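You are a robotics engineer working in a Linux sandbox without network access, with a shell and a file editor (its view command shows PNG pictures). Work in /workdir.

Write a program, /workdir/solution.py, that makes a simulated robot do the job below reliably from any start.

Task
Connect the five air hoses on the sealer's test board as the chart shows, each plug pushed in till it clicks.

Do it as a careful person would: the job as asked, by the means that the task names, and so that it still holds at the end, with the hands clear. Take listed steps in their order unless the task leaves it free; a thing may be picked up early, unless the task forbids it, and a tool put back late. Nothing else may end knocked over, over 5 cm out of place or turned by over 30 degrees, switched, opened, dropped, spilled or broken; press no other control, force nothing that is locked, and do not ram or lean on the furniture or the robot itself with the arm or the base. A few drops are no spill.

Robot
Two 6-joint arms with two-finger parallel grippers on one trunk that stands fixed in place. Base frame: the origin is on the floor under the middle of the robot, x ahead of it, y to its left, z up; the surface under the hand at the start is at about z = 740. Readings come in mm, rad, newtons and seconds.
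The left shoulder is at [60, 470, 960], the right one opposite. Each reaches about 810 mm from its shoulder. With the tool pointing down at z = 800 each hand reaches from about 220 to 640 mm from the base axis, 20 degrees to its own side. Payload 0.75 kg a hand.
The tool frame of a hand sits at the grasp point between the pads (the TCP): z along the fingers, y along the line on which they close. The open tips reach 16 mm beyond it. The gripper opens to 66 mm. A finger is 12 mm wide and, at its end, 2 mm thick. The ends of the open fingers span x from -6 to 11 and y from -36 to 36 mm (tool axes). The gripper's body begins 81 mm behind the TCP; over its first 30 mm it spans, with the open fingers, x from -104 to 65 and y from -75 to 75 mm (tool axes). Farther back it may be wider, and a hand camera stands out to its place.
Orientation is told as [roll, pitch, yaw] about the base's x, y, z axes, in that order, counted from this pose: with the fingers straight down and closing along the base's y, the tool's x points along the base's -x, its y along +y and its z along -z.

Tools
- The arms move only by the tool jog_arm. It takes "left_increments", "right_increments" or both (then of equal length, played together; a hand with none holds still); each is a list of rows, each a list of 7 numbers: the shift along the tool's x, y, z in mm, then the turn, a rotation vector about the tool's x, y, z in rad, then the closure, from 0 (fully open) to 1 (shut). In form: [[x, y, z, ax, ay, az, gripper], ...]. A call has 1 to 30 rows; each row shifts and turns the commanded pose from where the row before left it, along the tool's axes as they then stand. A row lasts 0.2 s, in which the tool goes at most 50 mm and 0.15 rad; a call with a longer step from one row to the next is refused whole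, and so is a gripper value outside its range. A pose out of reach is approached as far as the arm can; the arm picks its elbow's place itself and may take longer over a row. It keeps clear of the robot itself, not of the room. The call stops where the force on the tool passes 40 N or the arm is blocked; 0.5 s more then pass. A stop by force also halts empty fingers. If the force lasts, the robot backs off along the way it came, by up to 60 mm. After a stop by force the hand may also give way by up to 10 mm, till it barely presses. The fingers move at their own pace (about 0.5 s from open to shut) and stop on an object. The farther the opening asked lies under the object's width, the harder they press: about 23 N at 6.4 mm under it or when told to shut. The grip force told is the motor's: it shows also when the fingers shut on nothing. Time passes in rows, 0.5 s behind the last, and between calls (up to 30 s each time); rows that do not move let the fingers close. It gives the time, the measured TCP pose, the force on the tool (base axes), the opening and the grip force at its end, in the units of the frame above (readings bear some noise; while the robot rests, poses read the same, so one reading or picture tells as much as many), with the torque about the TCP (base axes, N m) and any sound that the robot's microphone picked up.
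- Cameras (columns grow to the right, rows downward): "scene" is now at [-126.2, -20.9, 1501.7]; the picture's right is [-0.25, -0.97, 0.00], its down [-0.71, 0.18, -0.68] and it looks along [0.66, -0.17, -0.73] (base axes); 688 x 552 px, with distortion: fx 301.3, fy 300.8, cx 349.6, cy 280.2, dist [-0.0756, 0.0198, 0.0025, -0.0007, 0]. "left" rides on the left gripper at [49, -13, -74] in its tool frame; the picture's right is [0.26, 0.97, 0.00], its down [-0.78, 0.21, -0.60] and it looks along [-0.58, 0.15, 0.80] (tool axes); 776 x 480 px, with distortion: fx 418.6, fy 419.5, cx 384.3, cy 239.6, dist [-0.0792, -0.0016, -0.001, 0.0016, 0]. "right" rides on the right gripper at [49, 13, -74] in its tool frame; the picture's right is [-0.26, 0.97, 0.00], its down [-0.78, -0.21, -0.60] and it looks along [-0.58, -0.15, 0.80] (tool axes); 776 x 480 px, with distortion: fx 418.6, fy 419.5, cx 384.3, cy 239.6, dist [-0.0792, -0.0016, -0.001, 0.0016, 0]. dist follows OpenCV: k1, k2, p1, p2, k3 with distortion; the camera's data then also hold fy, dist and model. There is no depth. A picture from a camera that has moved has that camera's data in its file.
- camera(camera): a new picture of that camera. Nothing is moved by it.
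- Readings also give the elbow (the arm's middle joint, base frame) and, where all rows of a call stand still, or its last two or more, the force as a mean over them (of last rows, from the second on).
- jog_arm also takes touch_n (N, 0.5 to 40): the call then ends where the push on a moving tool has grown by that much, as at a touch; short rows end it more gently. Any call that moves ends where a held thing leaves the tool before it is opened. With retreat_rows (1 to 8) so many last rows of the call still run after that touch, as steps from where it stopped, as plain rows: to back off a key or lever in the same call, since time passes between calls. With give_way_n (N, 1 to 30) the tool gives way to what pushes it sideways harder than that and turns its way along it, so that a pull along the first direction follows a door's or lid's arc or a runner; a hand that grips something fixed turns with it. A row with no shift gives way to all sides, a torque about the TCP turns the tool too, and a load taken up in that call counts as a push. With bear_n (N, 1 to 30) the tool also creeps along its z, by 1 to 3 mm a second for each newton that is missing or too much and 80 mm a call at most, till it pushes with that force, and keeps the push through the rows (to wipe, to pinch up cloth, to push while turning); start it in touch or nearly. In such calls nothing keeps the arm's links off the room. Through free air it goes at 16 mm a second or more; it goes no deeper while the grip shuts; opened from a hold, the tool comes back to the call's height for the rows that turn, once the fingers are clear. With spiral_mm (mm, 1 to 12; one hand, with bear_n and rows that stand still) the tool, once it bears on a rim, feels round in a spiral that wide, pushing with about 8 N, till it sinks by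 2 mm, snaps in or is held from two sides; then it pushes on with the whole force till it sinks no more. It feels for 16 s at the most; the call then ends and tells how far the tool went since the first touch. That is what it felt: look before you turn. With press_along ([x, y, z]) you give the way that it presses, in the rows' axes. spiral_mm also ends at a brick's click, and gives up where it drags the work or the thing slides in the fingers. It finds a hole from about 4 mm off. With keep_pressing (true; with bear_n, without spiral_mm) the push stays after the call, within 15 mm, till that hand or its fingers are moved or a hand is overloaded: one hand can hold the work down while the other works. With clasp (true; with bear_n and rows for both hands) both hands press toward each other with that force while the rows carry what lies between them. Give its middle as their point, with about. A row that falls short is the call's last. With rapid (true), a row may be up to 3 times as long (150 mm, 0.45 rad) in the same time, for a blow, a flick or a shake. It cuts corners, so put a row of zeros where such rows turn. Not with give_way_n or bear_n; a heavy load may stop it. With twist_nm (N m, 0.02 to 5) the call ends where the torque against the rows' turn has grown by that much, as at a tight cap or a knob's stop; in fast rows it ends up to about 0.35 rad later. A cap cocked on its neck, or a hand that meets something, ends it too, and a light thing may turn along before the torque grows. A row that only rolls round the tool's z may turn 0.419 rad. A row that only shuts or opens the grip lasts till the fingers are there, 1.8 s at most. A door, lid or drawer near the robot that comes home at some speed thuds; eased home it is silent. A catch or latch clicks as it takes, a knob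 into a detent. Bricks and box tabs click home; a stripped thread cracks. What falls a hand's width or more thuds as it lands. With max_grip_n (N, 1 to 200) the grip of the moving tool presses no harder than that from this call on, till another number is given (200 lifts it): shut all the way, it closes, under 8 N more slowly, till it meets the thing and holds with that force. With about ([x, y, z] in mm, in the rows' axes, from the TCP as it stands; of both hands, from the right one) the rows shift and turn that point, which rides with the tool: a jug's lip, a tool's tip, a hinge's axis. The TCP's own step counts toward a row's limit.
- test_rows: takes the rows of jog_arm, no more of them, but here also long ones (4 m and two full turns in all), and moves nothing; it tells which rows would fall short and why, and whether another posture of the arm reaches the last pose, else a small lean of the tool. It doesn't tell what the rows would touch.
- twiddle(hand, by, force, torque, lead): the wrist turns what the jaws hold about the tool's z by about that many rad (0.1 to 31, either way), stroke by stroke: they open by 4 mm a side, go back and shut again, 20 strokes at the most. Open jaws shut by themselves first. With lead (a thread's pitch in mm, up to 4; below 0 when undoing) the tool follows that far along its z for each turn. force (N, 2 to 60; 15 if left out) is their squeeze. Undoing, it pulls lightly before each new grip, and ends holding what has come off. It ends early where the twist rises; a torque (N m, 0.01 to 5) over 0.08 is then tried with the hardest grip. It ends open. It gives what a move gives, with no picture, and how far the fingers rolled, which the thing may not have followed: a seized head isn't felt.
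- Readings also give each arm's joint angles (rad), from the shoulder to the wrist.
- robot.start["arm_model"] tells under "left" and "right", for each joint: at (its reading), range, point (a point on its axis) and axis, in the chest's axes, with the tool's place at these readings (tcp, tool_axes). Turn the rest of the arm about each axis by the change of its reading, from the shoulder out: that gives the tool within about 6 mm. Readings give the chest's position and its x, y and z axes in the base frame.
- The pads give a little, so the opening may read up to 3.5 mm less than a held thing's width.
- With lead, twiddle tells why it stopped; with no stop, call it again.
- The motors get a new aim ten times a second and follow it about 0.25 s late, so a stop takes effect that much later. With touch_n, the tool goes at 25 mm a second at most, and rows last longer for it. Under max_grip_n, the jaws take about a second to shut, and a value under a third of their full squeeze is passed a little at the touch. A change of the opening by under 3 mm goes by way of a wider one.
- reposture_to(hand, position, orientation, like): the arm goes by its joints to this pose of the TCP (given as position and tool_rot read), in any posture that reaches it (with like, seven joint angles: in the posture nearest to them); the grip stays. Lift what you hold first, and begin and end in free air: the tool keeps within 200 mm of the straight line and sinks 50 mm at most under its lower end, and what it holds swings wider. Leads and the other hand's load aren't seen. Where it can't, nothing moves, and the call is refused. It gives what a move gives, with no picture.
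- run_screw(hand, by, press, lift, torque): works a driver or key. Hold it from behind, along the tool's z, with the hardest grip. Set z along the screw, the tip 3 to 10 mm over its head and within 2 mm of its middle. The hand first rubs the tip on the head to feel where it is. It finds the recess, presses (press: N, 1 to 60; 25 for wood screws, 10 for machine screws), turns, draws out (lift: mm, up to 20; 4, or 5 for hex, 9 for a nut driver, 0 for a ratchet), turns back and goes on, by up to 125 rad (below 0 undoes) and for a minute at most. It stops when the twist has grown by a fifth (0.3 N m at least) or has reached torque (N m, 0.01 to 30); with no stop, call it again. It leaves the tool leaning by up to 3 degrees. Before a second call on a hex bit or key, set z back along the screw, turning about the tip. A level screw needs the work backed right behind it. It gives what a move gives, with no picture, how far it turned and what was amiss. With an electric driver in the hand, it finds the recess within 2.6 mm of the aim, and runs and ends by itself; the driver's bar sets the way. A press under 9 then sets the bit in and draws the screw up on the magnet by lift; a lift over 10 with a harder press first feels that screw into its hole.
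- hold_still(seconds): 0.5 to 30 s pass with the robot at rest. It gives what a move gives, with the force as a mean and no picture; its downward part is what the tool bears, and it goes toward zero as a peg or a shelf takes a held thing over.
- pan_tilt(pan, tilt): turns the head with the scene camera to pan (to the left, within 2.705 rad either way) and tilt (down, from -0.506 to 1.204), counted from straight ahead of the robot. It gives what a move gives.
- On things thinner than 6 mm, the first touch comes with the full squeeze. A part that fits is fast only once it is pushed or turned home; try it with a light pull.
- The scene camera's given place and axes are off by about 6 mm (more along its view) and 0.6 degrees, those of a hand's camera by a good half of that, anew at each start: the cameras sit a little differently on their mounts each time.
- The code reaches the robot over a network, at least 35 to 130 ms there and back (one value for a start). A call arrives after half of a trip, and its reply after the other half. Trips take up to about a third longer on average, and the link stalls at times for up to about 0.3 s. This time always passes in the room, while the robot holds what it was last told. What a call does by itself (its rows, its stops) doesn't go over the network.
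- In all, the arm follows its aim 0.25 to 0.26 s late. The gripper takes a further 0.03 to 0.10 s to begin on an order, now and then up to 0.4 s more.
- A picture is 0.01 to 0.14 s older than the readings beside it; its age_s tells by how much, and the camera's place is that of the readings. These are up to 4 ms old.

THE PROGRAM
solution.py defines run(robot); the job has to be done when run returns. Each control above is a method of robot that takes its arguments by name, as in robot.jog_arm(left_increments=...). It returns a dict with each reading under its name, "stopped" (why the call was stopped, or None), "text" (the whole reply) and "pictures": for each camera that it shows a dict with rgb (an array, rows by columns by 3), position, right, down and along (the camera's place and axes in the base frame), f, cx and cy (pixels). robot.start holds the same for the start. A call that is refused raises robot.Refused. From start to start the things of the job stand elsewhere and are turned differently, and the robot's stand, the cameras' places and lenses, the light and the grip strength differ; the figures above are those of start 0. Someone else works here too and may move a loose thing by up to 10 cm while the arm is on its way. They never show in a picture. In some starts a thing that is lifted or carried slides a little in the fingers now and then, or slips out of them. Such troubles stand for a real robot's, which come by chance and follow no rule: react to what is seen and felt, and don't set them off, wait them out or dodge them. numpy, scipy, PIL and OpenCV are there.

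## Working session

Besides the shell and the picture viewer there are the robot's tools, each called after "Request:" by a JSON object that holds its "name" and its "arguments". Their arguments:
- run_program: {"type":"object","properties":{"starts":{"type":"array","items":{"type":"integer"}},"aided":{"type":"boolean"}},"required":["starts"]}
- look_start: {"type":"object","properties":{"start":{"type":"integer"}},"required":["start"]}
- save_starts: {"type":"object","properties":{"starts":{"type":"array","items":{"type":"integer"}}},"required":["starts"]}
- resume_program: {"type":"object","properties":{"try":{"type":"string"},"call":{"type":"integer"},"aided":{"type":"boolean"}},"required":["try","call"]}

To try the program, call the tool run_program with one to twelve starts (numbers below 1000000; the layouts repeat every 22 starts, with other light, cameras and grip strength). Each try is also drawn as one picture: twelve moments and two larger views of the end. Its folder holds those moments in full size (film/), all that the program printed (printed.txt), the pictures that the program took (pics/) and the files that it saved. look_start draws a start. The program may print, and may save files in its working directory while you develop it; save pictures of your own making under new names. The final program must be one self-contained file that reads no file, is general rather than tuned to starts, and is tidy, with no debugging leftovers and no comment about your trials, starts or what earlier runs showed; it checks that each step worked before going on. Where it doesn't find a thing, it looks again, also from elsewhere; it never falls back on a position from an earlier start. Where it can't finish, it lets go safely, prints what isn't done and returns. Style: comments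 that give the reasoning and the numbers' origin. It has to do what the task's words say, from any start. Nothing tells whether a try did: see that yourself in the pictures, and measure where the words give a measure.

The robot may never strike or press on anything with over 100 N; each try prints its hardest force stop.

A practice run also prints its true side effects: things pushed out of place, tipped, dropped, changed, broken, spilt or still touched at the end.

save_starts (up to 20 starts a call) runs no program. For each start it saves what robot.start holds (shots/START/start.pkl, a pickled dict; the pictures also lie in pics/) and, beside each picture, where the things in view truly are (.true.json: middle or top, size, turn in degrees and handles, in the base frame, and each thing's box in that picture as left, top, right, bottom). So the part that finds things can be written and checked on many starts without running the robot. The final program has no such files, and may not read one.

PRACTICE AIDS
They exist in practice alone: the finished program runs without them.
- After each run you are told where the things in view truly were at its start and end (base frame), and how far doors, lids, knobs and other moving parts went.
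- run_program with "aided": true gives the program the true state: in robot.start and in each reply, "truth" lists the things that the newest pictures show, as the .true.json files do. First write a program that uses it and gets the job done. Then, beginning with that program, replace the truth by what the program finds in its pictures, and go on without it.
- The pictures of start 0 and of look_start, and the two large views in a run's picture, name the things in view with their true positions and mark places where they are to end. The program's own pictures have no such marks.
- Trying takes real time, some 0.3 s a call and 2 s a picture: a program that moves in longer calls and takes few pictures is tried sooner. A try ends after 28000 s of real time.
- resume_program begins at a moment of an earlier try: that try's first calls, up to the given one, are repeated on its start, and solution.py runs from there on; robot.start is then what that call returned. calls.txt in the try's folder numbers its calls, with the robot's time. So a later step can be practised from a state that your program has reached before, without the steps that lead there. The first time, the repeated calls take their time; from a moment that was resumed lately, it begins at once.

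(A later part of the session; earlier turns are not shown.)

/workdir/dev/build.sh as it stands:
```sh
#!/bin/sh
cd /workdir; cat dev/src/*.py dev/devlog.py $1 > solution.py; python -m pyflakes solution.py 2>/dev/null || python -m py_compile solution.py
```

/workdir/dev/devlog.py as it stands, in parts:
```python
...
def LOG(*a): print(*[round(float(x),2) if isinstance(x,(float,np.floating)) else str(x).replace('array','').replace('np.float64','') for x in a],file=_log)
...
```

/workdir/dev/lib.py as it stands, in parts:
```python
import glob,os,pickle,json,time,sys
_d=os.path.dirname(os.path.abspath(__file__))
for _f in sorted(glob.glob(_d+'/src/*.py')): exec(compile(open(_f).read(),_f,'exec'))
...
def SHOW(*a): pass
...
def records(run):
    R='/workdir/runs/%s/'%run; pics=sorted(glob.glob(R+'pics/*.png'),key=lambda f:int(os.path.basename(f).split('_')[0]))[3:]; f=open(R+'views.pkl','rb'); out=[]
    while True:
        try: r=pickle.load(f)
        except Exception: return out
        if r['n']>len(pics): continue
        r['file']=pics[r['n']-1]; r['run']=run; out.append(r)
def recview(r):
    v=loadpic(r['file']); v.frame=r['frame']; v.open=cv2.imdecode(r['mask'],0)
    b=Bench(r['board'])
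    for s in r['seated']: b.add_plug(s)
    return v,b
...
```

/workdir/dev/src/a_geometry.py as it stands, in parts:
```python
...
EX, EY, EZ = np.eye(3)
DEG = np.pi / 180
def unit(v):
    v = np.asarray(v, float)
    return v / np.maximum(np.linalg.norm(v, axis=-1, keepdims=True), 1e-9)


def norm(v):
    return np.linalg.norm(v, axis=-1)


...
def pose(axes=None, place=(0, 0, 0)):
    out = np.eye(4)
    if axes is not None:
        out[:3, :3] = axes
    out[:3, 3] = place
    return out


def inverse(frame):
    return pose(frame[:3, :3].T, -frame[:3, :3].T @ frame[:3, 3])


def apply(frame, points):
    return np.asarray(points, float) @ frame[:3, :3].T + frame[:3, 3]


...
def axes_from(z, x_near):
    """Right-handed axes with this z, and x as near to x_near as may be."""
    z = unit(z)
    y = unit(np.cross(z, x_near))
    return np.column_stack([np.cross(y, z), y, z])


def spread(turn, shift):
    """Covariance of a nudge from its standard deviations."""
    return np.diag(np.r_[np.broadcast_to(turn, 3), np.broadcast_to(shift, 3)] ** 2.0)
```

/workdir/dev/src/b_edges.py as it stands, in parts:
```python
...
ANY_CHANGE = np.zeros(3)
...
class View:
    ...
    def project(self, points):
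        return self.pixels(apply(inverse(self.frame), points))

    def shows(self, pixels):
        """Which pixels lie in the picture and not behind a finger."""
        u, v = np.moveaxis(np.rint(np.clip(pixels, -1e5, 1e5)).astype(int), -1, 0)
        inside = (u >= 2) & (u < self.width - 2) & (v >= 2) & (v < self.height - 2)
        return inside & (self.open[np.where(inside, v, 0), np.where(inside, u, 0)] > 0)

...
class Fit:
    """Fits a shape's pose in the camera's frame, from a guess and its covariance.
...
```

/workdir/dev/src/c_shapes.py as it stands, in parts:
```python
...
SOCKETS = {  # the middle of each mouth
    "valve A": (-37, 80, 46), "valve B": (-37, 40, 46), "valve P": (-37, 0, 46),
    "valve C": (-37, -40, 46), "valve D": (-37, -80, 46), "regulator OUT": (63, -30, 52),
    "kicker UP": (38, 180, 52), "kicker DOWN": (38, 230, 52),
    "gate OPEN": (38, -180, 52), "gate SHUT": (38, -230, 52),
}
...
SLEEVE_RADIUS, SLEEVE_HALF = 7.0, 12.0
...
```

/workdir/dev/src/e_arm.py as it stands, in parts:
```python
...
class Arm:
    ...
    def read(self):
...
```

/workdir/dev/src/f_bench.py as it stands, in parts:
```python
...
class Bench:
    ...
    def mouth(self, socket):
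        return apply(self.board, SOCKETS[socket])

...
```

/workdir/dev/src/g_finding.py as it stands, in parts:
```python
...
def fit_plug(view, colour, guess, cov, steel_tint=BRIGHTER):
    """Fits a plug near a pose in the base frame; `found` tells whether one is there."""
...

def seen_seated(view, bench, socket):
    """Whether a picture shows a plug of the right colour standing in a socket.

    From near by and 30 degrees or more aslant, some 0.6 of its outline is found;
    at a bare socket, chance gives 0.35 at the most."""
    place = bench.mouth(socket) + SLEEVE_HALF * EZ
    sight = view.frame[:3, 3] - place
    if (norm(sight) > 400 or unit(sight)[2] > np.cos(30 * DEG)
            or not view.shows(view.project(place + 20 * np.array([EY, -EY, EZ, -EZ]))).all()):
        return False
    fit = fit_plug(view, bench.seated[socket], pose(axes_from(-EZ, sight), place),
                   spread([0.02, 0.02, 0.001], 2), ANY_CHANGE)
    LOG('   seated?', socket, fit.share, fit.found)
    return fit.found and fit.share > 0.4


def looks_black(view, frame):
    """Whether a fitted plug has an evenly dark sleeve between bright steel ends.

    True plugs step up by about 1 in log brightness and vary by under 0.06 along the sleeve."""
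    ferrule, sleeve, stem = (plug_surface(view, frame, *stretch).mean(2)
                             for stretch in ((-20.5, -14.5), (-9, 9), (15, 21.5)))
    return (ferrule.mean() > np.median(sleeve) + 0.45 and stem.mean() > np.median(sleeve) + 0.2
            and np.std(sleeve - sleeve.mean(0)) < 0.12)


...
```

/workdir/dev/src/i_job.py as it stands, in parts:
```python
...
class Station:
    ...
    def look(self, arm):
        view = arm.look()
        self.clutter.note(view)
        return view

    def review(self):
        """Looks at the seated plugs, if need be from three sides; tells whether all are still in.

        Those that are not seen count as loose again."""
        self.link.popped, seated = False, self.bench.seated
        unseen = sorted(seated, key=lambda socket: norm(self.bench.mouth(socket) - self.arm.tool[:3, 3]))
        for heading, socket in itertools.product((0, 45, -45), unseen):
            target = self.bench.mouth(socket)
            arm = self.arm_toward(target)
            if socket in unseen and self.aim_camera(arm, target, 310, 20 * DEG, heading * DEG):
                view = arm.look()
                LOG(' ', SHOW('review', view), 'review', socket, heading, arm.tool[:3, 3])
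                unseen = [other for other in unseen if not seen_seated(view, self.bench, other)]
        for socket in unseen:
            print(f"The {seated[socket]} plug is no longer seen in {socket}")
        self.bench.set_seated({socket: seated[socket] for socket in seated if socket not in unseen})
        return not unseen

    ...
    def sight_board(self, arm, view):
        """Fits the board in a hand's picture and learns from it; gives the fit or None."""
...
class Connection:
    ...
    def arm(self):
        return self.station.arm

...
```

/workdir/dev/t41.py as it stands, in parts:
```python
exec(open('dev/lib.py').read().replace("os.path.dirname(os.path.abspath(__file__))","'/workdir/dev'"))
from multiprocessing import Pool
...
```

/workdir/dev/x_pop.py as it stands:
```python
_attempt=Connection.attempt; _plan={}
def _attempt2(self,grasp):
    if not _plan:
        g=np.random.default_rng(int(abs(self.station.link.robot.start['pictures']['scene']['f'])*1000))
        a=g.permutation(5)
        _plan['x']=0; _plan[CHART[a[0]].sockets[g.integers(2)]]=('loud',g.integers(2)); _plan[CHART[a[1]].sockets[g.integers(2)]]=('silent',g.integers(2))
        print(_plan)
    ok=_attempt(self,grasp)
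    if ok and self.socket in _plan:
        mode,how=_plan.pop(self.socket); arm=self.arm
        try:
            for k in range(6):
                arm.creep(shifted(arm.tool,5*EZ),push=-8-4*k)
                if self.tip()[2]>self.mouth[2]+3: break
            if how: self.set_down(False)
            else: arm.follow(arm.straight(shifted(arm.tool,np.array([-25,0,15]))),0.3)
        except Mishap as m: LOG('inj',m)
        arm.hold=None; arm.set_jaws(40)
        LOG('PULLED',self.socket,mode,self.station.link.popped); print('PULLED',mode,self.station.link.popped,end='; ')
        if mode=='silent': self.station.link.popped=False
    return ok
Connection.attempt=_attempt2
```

```bash
cd /workdir && sed -i "s/    for s in r\['seated'\]: b.add_plug(s)/    b.set_seated({s:h.colour for h in CHART for s in h.sockets if s in r['seated']})/" dev/lib.py && cat > dev/t42.py <<'E'
exec(open('dev/lib.py').read().replace("os.path.dirname(os.path.abspath(__file__))","'/workdir/dev'"))
for run in sorted(os.path.basename(p) for p in glob.glob('runs/03[78]_*')):
  for r in records(run):
    if r['name']!='review': continue
    view,bench=recview(r); out=[]
    bf=Fit(view, board_edges, inverse(view.frame) @ bench.board, spread(0.4*DEG,2), np.eye(4)).run()
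    for socket in bench.seated:
        place = bench.mouth(socket) + SLEEVE_HALF * EZ
        sight = view.frame[:3, 3] - place
        if (norm(sight) > 400 or unit(sight)[2] > np.cos(30 * DEG)
            or not view.shows(view.project(place + 20 * np.array([EY, -EY, EZ, -EZ]))).all()): continue
        fit = fit_plug(view, bench.seated[socket], pose(axes_from(-EZ, sight), place), spread([0.02, 0.02, 0.001], 2), ANY_CHANGE)
        if not(fit.found and fit.share>0.4): continue
        def rise(place):
            e=view.frame[:3,3]; p=fit.pose[:3,3]
            return (e+(p-e)*norm((place-e)[:2])/norm((p-e)[:2]))[2]-place[2]
        p2=apply(view.frame@bf.frame,SOCKETS[socket])+SLEEVE_HALF*EZ
        out.append('%s %.1f/%.1f'%(socket.split()[1],rise(place),rise(p2)))
    print(run[4:],r['n'],' '.join(sorted(out)))
E
python dev/t42.py
```

```text
start280636 115 OPEN 0.4/0.0 OUT -0.0/-0.5 SHUT 0.4/0.0
start280636 116 A -4.3/-3.8 B -0.7/-0.2 C -0.3/0.2 D -0.8/-0.4 OPEN -0.4/-0.0 OUT -0.4/-0.1 P -0.7/-0.3
start280636 117 DOWN -1.6/-0.3 OUT -1.1/-0.3 UP -3.0/-1.8
start348923 115 OPEN -0.8/-0.4 OUT -0.3/0.2 SHUT 0.5/0.6
start348923 116 A 0.0/-0.0 B 0.1/0.1 C 0.1/0.1 D -0.2/-0.1 OPEN -0.6/-0.5 OUT -0.2/-0.2 P -0.4/-0.5
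start348923 117 DOWN -0.5/-0.5 OUT -1.0/-0.8 UP -2.1/-2.1
start366564 106 OPEN -1.1/-0.4 OUT -1.0/-0.3 SHUT -0.6/-0.0
start366564 107 A -5.0/-4.1 B -0.9/-0.0 C -0.6/0.0 D -1.0/-0.4 OPEN -0.8/-0.3 OUT -1.1/-0.3 P -1.1/-0.3
start366564 108 A -2.7/-1.4 B -1.0/0.2 DOWN -2.0/-0.6 OUT -1.4/-0.5 P -1.4/-0.3 UP -1.8/-0.5
start472077 117 OPEN 0.2/-0.2 OUT -0.3/-0.5 SHUT 0.3/-0.1
start472077 118 A -0.8/-0.3 B -0.5/-0.1 C -0.4/-0.0 D -0.4/-0.1 OPEN 0.2/0.2 OUT -0.7/-0.5
start472077 119 B -0.8/0.0 C -0.7/0.1 D -0.8/-0.0 OUT -1.0/-0.2 P -1.3/-0.4
start472077 120 A -1.0/-0.2 B -0.8/-0.0 DOWN -0.8/-0.2 OUT -0.7/-0.5 P -0.9/-0.2 UP -1.4/-0.8
start101 124 DOWN -0.8/-0.4 OUT -1.0/-0.4 UP -1.5/-1.1
start101 125 A -1.0/-1.5 B 0.5/0.1 OUT -0.1/-0.1 P -0.1/-0.3
start101 126 A -1.4/-1.1 B -0.1/0.0 OPEN 0.0/-0.3 OUT -0.2/-0.1 P -0.3/-0.3
start101 127 A -0.8/-0.7 B -0.6/-0.5 OPEN -0.6/-0.3 OUT -0.6/-0.4 P -0.4/-0.2
start101 128 B -0.4/-0.1 OPEN -0.6/-0.3 OUT -0.7/-0.3 P -0.6/-0.2
start101 129 OPEN -1.3/-0.5 OUT -1.1/-0.2 P -0.5/0.1
start101 130 P -0.4/-0.6
start101 131 OPEN 0.2/-0.3
start101 161 OPEN -0.6/-0.4 OUT -0.8/-0.3
start101 162 A -1.0/-0.6 B -0.6/-0.3 D 0.3/0.2 OPEN -0.0/-0.3 OUT -0.3/-0.3 P -0.2/-0.1
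start101 163 A -1.9/-0.9 B -1.0/0.1 DOWN -1.1/-0.6 OUT -1.5/-0.6 P -1.6/-0.4 UP -1.3/-0.7
start101 185 OPEN -1.1/-0.3 OUT -1.3/-0.4
start101 186 A -4.1/-4.2 B -0.3/-0.4 D 0.1/0.1 OPEN -0.2/-0.2 OUT -0.3/-0.4 P 0.1/0.0
start101 187 B -0.5/0.1 DOWN -1.0/-0.6 OUT -1.1/-0.7 P -0.9/-0.2 UP -0.8/-0.4
start102 110 OPEN -0.0/-0.5 OUT -0.2/-0.7 SHUT 5.7/5.2
start102 111 A 0.3/0.4 B -0.1/0.2 C -0.6/-0.1 D -0.8/-0.2 OPEN -0.8/-0.2 OUT -0.7/-0.4 P -0.7/-0.3
start102 112 DOWN 4.8/5.0 OUT -0.8/-0.5 UP -0.3/-0.0
start103 30 
start103 31 
start103 32 
start103 125 OUT -0.5/0.0 SHUT 0.4/-0.0
start103 126 OUT -1.2/-0.5 SHUT -0.3/-0.0
start103 127 A -0.4/-0.1 B -0.4/-0.1 C 0.7/0.7 D 0.1/-0.0 OUT -0.3/-0.4 P -0.5/-0.4
start103 128 DOWN 0.3/0.6 OUT -1.3/-0.7 UP 0.4/0.7
start103 129 C -0.2/0.7 OUT -0.6/-0.2 P -1.1/-0.1 SHUT -0.2/-0.1
start103 130 OUT 0.3/-0.1 SHUT 0.3/0.1
start103 147 OPEN -0.9/-0.3 OUT -1.4/-0.7 SHUT -0.6/-0.1
start103 148 A -0.5/0.0 B -0.7/-0.1 C 0.1/0.7 D -0.6/0.1 OPEN -0.8/-0.2 OUT -0.8/-0.2 P -0.9/-0.2
start103 149 DOWN 1.2/0.7 OUT -0.3/-0.9 UP 1.4/0.6
start104 75 
start104 76 A -0.4/-0.6 D -0.5/-0.4 OUT -0.6/-0.6 P -0.4/-0.4
start104 77 A 0.0/-0.8 OUT -0.2/-0.5 P -0.1/-0.5 UP -0.3/-1.1
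start104 78 D -0.3/-0.3 OUT -0.4/-0.4
start104 79 
start104 126 OUT 0.1/-0.5 SHUT 0.2/-0.3
start104 127 A -0.7/-0.5 B -0.4/-0.2 D -0.4/-0.2 OUT -0.8/-0.6 P -0.6/-0.3
start104 128 A -0.3/-0.5 B 0.0/-0.2 D -0.2/-0.3 OUT -0.4/-0.4 P -0.2/-0.4
start104 129 A -0.4/-0.5 B -0.3/-0.3 DOWN 0.1/-0.0 OUT -0.6/-0.5 P -0.5/-0.3 UP -0.6/-0.8
start104 130 B 0.1/0.2 D 0.1/-0.1 OUT -0.6/-0.6 P 0.0/-0.0 SHUT -0.2/-0.2
start104 131 D -0.4/-0.2 P -0.7/-0.5
start104 147 A -0.8/-0.7 B -0.5/-0.3 C -0.8/-0.3 D -0.4/0.2 P -0.9/-0.5
start104 148 OPEN -0.4/-0.2 OUT -0.8/-0.4 SHUT -0.4/-0.2
start104 149 A -0.4/-0.3 B -0.4/-0.1 DOWN 0.3/-0.0 OUT -0.6/-0.4 P -0.7/-0.2 UP -0.6/-0.9
start105 102 OPEN 0.4/-0.1 OUT 0.4/-0.3
start105 103 A 0.8/-0.1 B 0.7/-0.2 D 0.1/-0.5 OPEN -0.1/-0.1 OUT -0.1/-0.5 P 0.6/-0.3
start105 104 A 2.5/1.1 B 1.4/0.0 D 0.1/-0.5 OUT 0.3/-0.5 P 0.5/-0.7
start105 105 A -0.7/-0.2 B -0.7/-0.1 OUT -1.0/-0.4 P -1.2/-0.6 UP -0.9/-0.4
start105 106 UP 2.2/0.5
start105 107 A 0.4/0.5 B -0.2/-0.2 D -0.0/-0.4 OUT -0.3/-0.4 P -0.5/-0.6 UP -0.9/-0.8
start105 108 UP 0.6/-1.4
start105 109 A -0.5/-0.2 B 0.0/-0.0 D 0.1/-0.3 OUT -0.7/-0.7 P -0.6/-0.8
start105 110 UP 2.5/1.4
start105 127 OPEN 0.5/-0.2 OUT 0.4/-0.6 SHUT 0.6/0.0
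start105 128 A 2.0/1.0 B 1.0/0.1 C 0.7/0.1 D 0.1/-0.2 OUT 0.2/-0.3 P 0.5/-0.4
start105 129 OUT -0.5/-0.5 UP -0.6/-0.6
start105 151 OPEN 0.4/-0.2 OUT 0.4/-0.4 SHUT 0.6/0.1
start105 152 A 1.1/0.3 B 0.6/-0.1 C 0.5/0.1 D -0.1/-0.3 OPEN -0.3/-0.1 OUT -0.1/-0.4 P 0.3/-0.3
start105 153 OUT -0.4/-0.5 UP -0.5/-0.7
start105 174 OPEN 0.3/-0.3 OUT 0.3/-0.5 SHUT 0.5/0.0
start105 175 A 0.8/-0.3 B 1.0/-0.0 C 0.9/0.2 D 0.2/-0.3 OPEN -0.1/-0.2 OUT 0.2/-0.4 P 0.6/-0.3
start105 176 OUT -0.5/-0.5 UP -0.7/-0.7
start106 72 OUT -1.1/-0.5
start106 73 A -0.2/-0.1 D -0.8/-0.6 OUT -0.9/-0.8 P -0.8/-0.7
start106 74 OUT -0.0/-0.6 UP -0.9/-1.0
start106 75 D -1.4/-0.2
start106 76 
start106 118 OUT -1.1/-0.6 SHUT 0.2/0.3
start106 119 A -0.5/-0.1 C -0.3/-0.1 D -0.6/-0.4 OUT -0.6/-0.5 P -0.9/-0.6
start106 120 A 0.1/0.5 C -0.5/-0.0 D -0.7/-0.1 OUT -0.9/-0.3 P -0.9/-0.5
start106 121 DOWN -0.5/-0.4 OUT -0.5/-0.6 UP -1.4/-1.4
start106 122 A -0.5/-0.0 C -0.8/0.0 D -1.1/-0.2 P -1.3/-0.6
start106 123 A 1.0/0.4 C 0.5/0.1 DOWN -0.1/-0.5 OUT 0.0/-0.3 P 0.1/-0.4 UP -1.8/-2.2
start106 141 A 0.4/0.1 B 0.5/0.1 C 0.6/0.0 D 0.3/-0.2 P -0.0/-0.5
start106 142 OPEN -0.4/-0.6 OUT -0.3/-0.5 SHUT 0.2/0.0 UP -1.2/-1.3
start106 143 DOWN -0.2/-0.2 UP -1.7/-1.8
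start107 99 OPEN -1.8/-0.6 OUT -2.1/-0.7
start107 100 B -0.2/-0.2 D -0.8/-0.5 OPEN -0.8/-0.6 OUT -0.7/-0.6 P -0.6/-0.5
start107 101 B -0.8/-0.1 D -1.2/-0.4 OUT -1.2/-0.5 P -1.2/-0.5
start107 102 B -0.9/0.1 D -0.8/-0.2 P -1.3/-0.5
start107 103 DOWN 0.2/-0.2 OUT -0.2/-0.4 UP 0.3/-0.2
start107 104 B -0.2/-0.1 D -0.8/-0.3 OUT -0.8/-0.4 P -0.8/-0.5 UP -1.0/-1.1
start107 105 B -0.7/-0.2 P -0.9/-0.6 UP -1.7/-1.1
start107 106 B -0.6/-0.1 D -0.4/-0.2 OUT -0.8/-0.6 P -0.9/-0.6
start107 107 B 0.4/0.3 DOWN -0.0/-0.4 P -0.4/-0.4 UP 0.3/-0.0
start107 129 OPEN -0.5/-0.6 OUT -0.7/-0.8 SHUT 0.1/0.0
start107 130 B -0.3/-0.1 C -0.2/0.1 D -0.7/-0.4 OPEN -0.7/-0.3 OUT -0.8/-0.6 P -0.6/-0.4
start107 131 DOWN -0.0/0.0 OUT -0.2/-0.5 UP -0.0/-0.1
start107 139 A 0.1/-0.1 B 0.3/0.1 C 0.3/0.0 D 0.1/-0.1 P -0.0/-0.3 UP -3.6/-3.7
start107 140 DOWN 0.1/-0.1 UP -2.0/-2.3
start107 141 OPEN -0.4/-0.5 OUT -0.9/-0.7 SHUT -0.2/-0.2 UP -4.3/-3.9
start108 28 
start108 29 
start108 30 
start108 129 OPEN -0.0/-0.3 OUT -0.1/-0.5 SHUT 0.2/0.1
start108 130 A -4.4/-4.4 B 0.1/0.2 C 0.3/0.5 D -0.4/-0.2 OPEN -0.3/-0.1 OUT -0.2/-0.1 P -0.4/-0.3
start108 131 B -0.4/0.1 DOWN -0.3/-0.2 OUT -0.7/-0.6 P -0.7/-0.2
start108 132 DOWN -0.7/-0.3
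start108 133 B -0.3/0.1 DOWN -0.4/-0.2 OUT -0.8/-0.7 P -0.8/-0.3
start108 158 OPEN -0.6/-0.3 OUT -0.9/-0.5 SHUT -0.2/0.1
start108 159 A 0.6/1.0 B -0.1/0.2 C 0.1/0.4 D -0.4/-0.0 OPEN -0.7/-0.4 OUT -0.4/-0.1 P -0.5/-0.1
start108 160 A -4.2/-4.0 B -0.5/-0.4 DOWN -0.7/-0.4 OUT -0.6/-0.7
start108 183 DOWN 1.1/0.3
start108 184 A 3.2/1.4 B 1.9/0.0 OUT 1.2/-0.4 P 1.7/-0.2
start108 185 A -4.7/-4.3 B -0.2/0.2 C 0.0/0.5 D -0.6/-0.2 OUT -0.7/-0.3 P -0.7/-0.3
start108 186 OPEN -0.4/-0.3 SHUT -0.1/0.0
```

```bash
cd /workdir && python - <<'E'
p='dev/src/g_finding.py'; s=open(p).read()
old=s[s.index('def seen_seated'):s.index('def looks_black')]
new='''def seen_seated(view, bench, socket):
    """Whether a picture shows a plug of the right colour standing all the way down in a socket.

    From near by and 30 degrees or more aslant, some 0.6 of its outline is found; at a bare
    socket, chance gives 0.35 at the most.  Short of its click, it stands 4 mm or more higher."""
    place = bench.mouth(socket) + SLEEVE_HALF * EZ
    sight = view.frame[:3, 3] - place
    if (norm(sight) > 400 or unit(sight)[2] > np.cos(30 * DEG)
            or not view.shows(view.project(place + 20 * np.array([EY, -EY, EZ, -EZ]))).all()):
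        return False
    fit = fit_plug(view, bench.seated[socket], pose(axes_from(-EZ, sight), place),
                   spread([0.02, 0.02, 0.001], 2), ANY_CHANGE)
    seen = view.frame[:3, 3] - fit.pose[:3, 3]
    rise = sight[2] - seen[2] * norm(sight[:2]) / norm(seen[:2])
    LOG('   seated?', socket, fit.share, fit.found, rise)
    return fit.found and fit.share > 0.4 and rise < 3


'''
open(p,'w').write(s.replace(old,new))
p='dev/src/i_job.py'; s=open(p).read()
old='''                view = arm.look()
                LOG(' ', SHOW('review', view)'''
new='''                view = arm.look()
                if fit := self.sight_board(arm, view):   # heights are measured against the board itself
                    view.frame = self.bench.board @ inverse(fit.frame)
                LOG(' ', SHOW('review', view)'''
assert old in s
s=s.replace(old,new)
s=s.replace('plug is no longer seen in {socket}','plug is no longer seen seated in {socket}')
open(p,'w').write(s)
E
python dev/final.py; sh dev/build.sh dev/x_pop.py
```

```text
unused: ['_', '__init__']
2068 lines; longest 109 ; over 105: 8
```

Request:
{"name": "run_program", "arguments": {"starts": [102,109,110,111]}}

```text
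start 102: the program ran to its end; ended at 1185 s after 729 calls; force stops 0; side effects: none; picture: runs/039_start102/film.png
truly, at the start (base frame, mm): black air hose middle [397.0, -66.0, 744.0]; black hose plug middle [386.0, 82.0, 747.0], turned 119.0 degrees; black hose plug middle [408.0, -213.0, 747.0], turned 104.0 degrees; blue air hose middle [327.0, 171.0, 743.0]; blue hose plug middle [321.0, 348.0, 747.0], turned 102.0 degrees; blue hose plug middle [333.0, -7.0, 747.0], turned 125.0 degrees; red air hose middle [275.0, -353.0, 743.0]; red hose plug middle [282.0, -175.0, 747.0], turned 106.0 degrees; red hose plug middle [269.0, -531.0, 747.0], turned 108.0 degrees; yellow air hose middle [292.0, 156.0, 743.0]; yellow hose plug middle [282.0, 334.0, 747.0], turned 117.0 degrees; yellow hose plug middle [302.0, -22.0, 747.0], turned 105.0 degrees; green air hose middle [350.0, -304.0, 743.0]; green hose plug middle [342.0, -126.0, 747.0], turned 107.0 degrees; green hose plug middle [358.0, -482.0, 747.0], turned 109.0 degrees
truly, at the end (base frame, mm): black air hose middle [556.0, -68.0, 866.0]; black hose plug middle [595.0, -110.0, 803.0], turned 115.0 degrees; black hose plug middle [495.0, -79.0, 797.0], turned -176.0 degrees; blue air hose middle [561.0, 45.0, 883.0]; blue hose plug middle [570.0, 100.0, 803.0], turned -3.0 degrees; blue hose plug middle [495.0, 0.0, 797.0], turned 177.0 degrees; red air hose middle [525.0, 43.0, 829.0]; red hose plug middle [570.0, 150.0, 803.0], turned 161.0 degrees; red hose plug middle [495.0, -40.0, 797.0], turned -177.0 degrees; yellow air hose middle [555.0, -208.0, 873.0]; yellow hose plug middle [570.0, -310.0, 803.0], turned 29.0 degrees; yellow hose plug middle [495.0, -120.0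, 797.0], turned -178.0 degrees; green air hose middle [564.0, -202.0, 879.0]; green hose plug middle [495.0, -160.0, 797.0], turned 2.0 degrees; green hose plug middle [570.0, -260.0, 803.0], turned -179.0 degrees
{'x': 0, 'gate SHUT': ('loud', np.int64(1)), 'kicker DOWN': ('silent', np.int64(0))}
IN P; IN OUT; IN A; IN UP; IN D; IN OPEN; IN B; lay DOWN; re DOWN; PULLED silent False; IN DOWN; IN C; lay SHUT; PULLED loud True; IN SHUT; The yellow plug is no longer seen seated in gate SHUT
The red plug is no longer seen seated in kicker DOWN
red hose: no plug found that can be grasped
IN SHUT; M DOWN; M DOWN; M DOWN; M DOWN; re DOWN; IN DOWN; All five hoses are connected.
sim 1184 real 1800 cpu 141 pics 193

start 109: the program ran to its end; ended at 939 s after 602 calls; force stops 0; side effects: none; picture: runs/039_start109/film.png
truly, at the start (base frame, mm): black air hose middle [355.0, -5.0, 744.0]; black hose plug middle [358.0, 143.0, 747.0], turned 114.0 degrees; black hose plug middle [352.0, -153.0, 747.0], turned 99.0 degrees; blue air hose middle [255.0, 113.0, 745.0]; blue hose plug middle [313.0, 276.0, 747.0], turned 156.0 degrees; blue hose plug middle [281.0, -49.0, 747.0], turned 34.0 degrees; red air hose middle [229.0, -320.0, 743.0]; red hose plug middle [234.0, -143.0, 747.0], turned 107.0 degrees; red hose plug middle [226.0, -498.0, 747.0], turned 109.0 degrees; yellow air hose middle [283.0, 173.0, 743.0]; yellow hose plug middle [254.0, 347.0, 747.0], turned 87.0 degrees; yellow hose plug middle [314.0, 0.0, 747.0], turned 77.0 degrees; green air hose middle [335.0, -377.0, 743.0]; green hose plug middle [292.0, -204.0, 747.0], turned 118.0 degrees; green hose plug middle [379.0, -549.0, 747.0], turned 121.0 degrees; air line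 chart middle [722.0, -50.0, 873.0], turned -92.0 degrees
truly, at the end (base frame, mm): black air hose middle [506.0, -68.0, 865.0]; black hose plug middle [545.0, -110.0, 803.0], turned 130.0 degrees; black hose plug middle [445.0, -80.0, 797.0], turned 180.0 degrees; blue air hose middle [519.0, 23.0, 863.0]; blue hose plug middle [445.0, 0.0, 797.0], turned -16.0 degrees; blue hose plug middle [519.0, 100.0, 803.0], turned 78.0 degrees; red air hose middle [473.0, 40.0, 825.0]; red hose plug middle [445.0, -40.0, 797.0], turned -9.0 degrees; red hose plug middle [520.0, 150.0, 803.0], turned -17.0 degrees; yellow air hose middle [511.0, -206.0, 866.0]; yellow hose plug middle [520.0, -310.0, 803.0], turned 39.0 degrees; yellow hose plug middle [445.0, -120.0, 797.0], turned 180.0 degrees; green air hose middle [507.0, -202.0, 885.0]; green hose plug middle [445.0, -160.0, 797.0], turned 1.0 degrees; green hose plug middle [519.0, -260.0, 803.0], turned -115.0 degrees
{'x': 0, 'valve B': ('loud', np.int64(1)), 'gate OPEN': ('silent', np.int64(0))}
IN P; IN OUT; IN A; IN UP; IN D; PULLED silent True; IN OPEN; re B; lay B; PULLED loud True; IN B; The green plug is no longer seen seated in gate OPEN
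The red plug is no longer seen seated in valve B
IN B; IN DOWN; re C; IN C; IN SHUT; lay OPEN; IN OPEN; All five hoses are connected.
sim 939 real 1494 cpu 105 pics 151

start 110: the program ran to its end; ended at 868 s after 566 calls; force stops 0; side effects: none; picture: runs/039_start110/film.png
truly, at the start (base frame, mm): black air hose middle [381.0, -165.0, 744.0]; black hose plug middle [376.0, -17.0, 747.0], turned 117.0 degrees; black hose plug middle [386.0, -313.0, 747.0], turned 102.0 degrees; blue air hose middle [338.0, 79.0, 743.0]; blue hose plug middle [357.0, 256.0, 747.0], turned 94.0 degrees; blue hose plug middle [319.0, -98.0, 747.0], turned 117.0 degrees; red air hose middle [295.0, -382.0, 743.0]; red hose plug middle [283.0, -204.0, 747.0], turned 112.0 degrees; red hose plug middle [307.0, -560.0, 747.0], turned 114.0 degrees; yellow air hose middle [288.0, 145.0, 743.0]; yellow hose plug middle [316.0, 321.0, 747.0], turned 105.0 degrees; yellow hose plug middle [260.0, -31.0, 747.0], turned 92.0 degrees; green air hose middle [354.0, -409.0, 743.0]; green hose plug middle [339.0, -232.0, 747.0], turned 109.0 degrees; green hose plug middle [368.0, -587.0, 747.0], turned 112.0 degrees
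truly, at the end (base frame, mm): black air hose middle [559.0, -130.0, 872.0]; black hose plug middle [495.0, -130.0, 797.0], turned 3.0 degrees; black hose plug middle [595.0, -160.0, 803.0], turned -114.0 degrees; blue air hose middle [514.0, -22.0, 864.0]; blue hose plug middle [570.0, 50.0, 803.0], turned 99.0 degrees; blue hose plug middle [495.0, -50.0, 797.0], turned 86.0 degrees; red air hose middle [566.0, -7.0, 855.0]; red hose plug middle [495.0, -90.0, 797.0], turned 62.0 degrees; red hose plug middle [570.0, 100.0, 803.0], turned 55.0 degrees; yellow air hose middle [558.0, -259.0, 871.0]; yellow hose plug middle [570.0, -360.0, 803.0], turned 14.0 degrees; yellow hose plug middle [495.0, -170.0, 797.0], turned -178.0 degrees; green air hose middle [568.0, -249.0, 876.0]; green hose plug middle [495.0, -210.0, 797.0], turned -2.0 degrees; green hose plug middle [570.0, -310.0, 803.0], turned -141.0 degrees
{'x': 0, 'valve B': ('loud', np.int64(1)), 'valve A': ('silent', np.int64(1))}
IN P; IN OUT; lay A; PULLED silent True; IN A; IN UP; IN D; IN OPEN; lay B; PULLED loud True; IN B; The red plug is no longer seen seated in valve B
The blue plug is no longer seen seated in valve A
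IN B; lay DOWN; IN DOWN; IN C; IN SHUT; IN A; All five hoses are connected.
sim 867 real 1409 cpu 90 pics 141

start 111: the program ran to its end; ended at 1118 s after 735 calls; force stops 0; side effects: none; picture: runs/039_start111/film.png
truly, at the start (base frame, mm): black air hose middle [340.0, -129.0, 744.0]; black hose plug middle [333.0, 19.0, 747.0], turned 118.0 degrees; black hose plug middle [347.0, -276.0, 747.0], turned 103.0 degrees; blue air hose middle [308.0, 158.0, 743.0]; blue hose plug middle [323.0, 336.0, 747.0], turned 95.0 degrees; blue hose plug middle [292.0, -19.0, 747.0], turned 118.0 degrees; red air hose middle [307.0, -397.0, 743.0]; red hose plug middle [304.0, -219.0, 747.0], turned 109.0 degrees; red hose plug middle [310.0, -575.0, 747.0], turned 111.0 degrees; yellow air hose middle [252.0, 160.0, 743.0]; yellow hose plug middle [275.0, 337.0, 747.0], turned 107.0 degrees; yellow hose plug middle [230.0, -16.0, 747.0], turned 94.0 degrees; green air hose middle [235.0, -295.0, 743.0]; green hose plug middle [257.0, -119.0, 747.0], turned 97.0 degrees; air line chart middle [740.0, -137.0, 873.0], turned -93.0 degrees
truly, at the end (base frame, mm): black air hose middle [507.0, -80.0, 873.0]; black hose plug middle [445.0, -80.0, 797.0], turned 1.0 degrees; black hose plug middle [545.0, -110.0, 803.0], turned -107.0 degrees; blue air hose middle [554.0, 63.0, 794.0]; blue hose plug middle [682.0, 168.0, 747.0], turned -49.0 degrees; blue hose plug middle [445.0, 0.0, 797.0], turned 177.0 degrees; red air hose middle [474.0, 35.0, 845.0]; red hose plug middle [520.0, 150.0, 803.0], turned 43.0 degrees; red hose plug middle [445.0, -40.0, 797.0], turned 176.0 degrees; yellow air hose middle [504.0, -208.0, 874.0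]; yellow hose plug middle [520.0, -310.0, 803.0], turned 36.0 degrees; yellow hose plug middle [445.0, -120.0, 797.0], turned 161.0 degrees; green air hose middle [514.0, -204.0, 881.0]; green hose plug middle [445.0, -160.0, 797.0], turned 17.0 degrees; green hose plug middle [520.0, -260.0, 803.0], turned -178.0 degrees
{'x': 0, 'kicker UP': ('loud', np.int64(0)), 'gate SHUT': ('silent', np.int64(1))}
IN P; IN OUT; IN A; PULLED loud True; IN UP; The blue plug is no longer seen seated in kicker UP
re D; IN D; IN OPEN; IN B; lay DOWN; IN DOWN; re C; IN C; lay SHUT; PULLED silent True; IN SHUT; The yellow plug is no longer seen seated in gate SHUT
blue hose: no plug found that can be grasped
IN SHUT; blue hose: no plug found that can be grasped
Not done: blue hose to kicker UP
sim 1118 real 1691 cpu 140 pics 192
```

```bash
cd /workdir && grep -nE "seated\? kicker DOWN|MISHAP|note|pick left red|PULLED" runs/039_start102/log.txt | cut -c1-170
```

```text
316: pick left red [338.7  38.4 747.2] [-0.7  0.8 -0. ] slant 90.0 lean 0.0 along -2 24.0 cost 3.36
375:   note 590.9 ['stopped in row 2 (left hand): the arm was blocked; the commanded pose is now the measured one']
378:PULLED kicker DOWN silent False
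453:   note 727.6 ['heard: pop']
456:PULLED gate SHUT loud True
480:   seated? kicker DOWN 0.66 True 4.31
486:   seated? kicker DOWN 0.6 True 4.67
498:   seated? kicker DOWN 0.6 True 4.33
510:   seated? kicker DOWN 0.63 True 5.92
564:MISHAP no plug found that can be grasped
642: pick left red [572.4 155.4 805.3] [-0.2  0.3 -0.9] slant 57.0 lean 0.0 along -2 24.0 cost 0.96
646:MISHAP the plug does not lie where it was seen
657: pick left red [572.7 156.6 806.4] [-0.3  0.5 -0.8] slant 65.0 lean 0.0 along -2 24.0 cost 3.25
661:MISHAP the plug does not lie where it was seen
672: pick left red [572.8 156.5 806.4] [-0.2  0.5 -0.8] slant 73.0 lean 0.0 along -2 24.0 cost 5.88
676:MISHAP the plug does not lie where it was seen
687: pick left red [574.7 152.9 806.3] [-0.1  0.2 -1. ] slant 57.0 lean 0.0 along -2 24.0 cost 8.03
691:MISHAP the plug does not lie where it was seen
702: pick left red [573.6 157.  806.4] [ 0.   0.6 -0.8] slant 65.0 lean 0.0 along -2 24.0 cost 10.39
708:   note 1128.7 ['heard: pop']
743:   seated? kicker DOWN 0.68 True -0.34
```

```bash
cd /workdir && python dev/final.py && rm -rf dev/src_bak8 && cp -r dev/src dev/src_bak8 && cp solution.py tmp/final_v3.py && md5sum solution.py && sed -n 1,45p solution.py
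```

```text
unused: ['_', '__init__']
2068 lines; longest 109 ; over 105: 8
0bb8f177ef41c7cdbbc32d7f51fad1f1  solution.py
"""Connects the five air hoses on the sealer's test board as its chart shows.

1. The head camera finds the board.  The arms' readings are off by degrees, so each arm
   then calibrates itself by looking at the board with its hand's camera.
2. For each socket in CHART (the printed chart, copied line by line) a hand's camera finds
   a loose plug of that colour.  It is looked at twice more on the way down, and grasped.
3. The first plug of a hose is lifted high, to draw the hose out from among the others.
   A plug that lies awkwardly is set down and tipped in the fingers, or left for the other arm.
4. The plug's tip and the socket's mouth are measured in one picture.  The plug is pushed in
   with a limited force till it clicks, and tried with a light pull.
5. At the end, and whenever a plug is heard to pop out, all seated plugs are looked at.

A step that does not work raises Mishap; the hand is then emptied and the plug sought anew.
"""

import itertools
from collections import namedtuple

import cv2
import numpy as np
from scipy.spatial.transform import Rotation

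# ---------------------------------------------------------------------------
# Geometry.  Lengths are in mm, angles in rad; a pose is a 4 x 4 matrix.
# ---------------------------------------------------------------------------

EX, EY, EZ = np.eye(3)
DEG = np.pi / 180


def unit(v):
    v = np.asarray(v, float)
    return v / np.maximum(np.linalg.norm(v, axis=-1, keepdims=True), 1e-9)


def norm(v):
    return np.linalg.norm(v, axis=-1)


def rot(vector):
    return cv2.Rodrigues(np.asarray(vector, float))[0]


def rotvec(matrix):
    twice_sine = (matrix - matrix.T)[[2, 0, 1], [1, 2, 0]]
```

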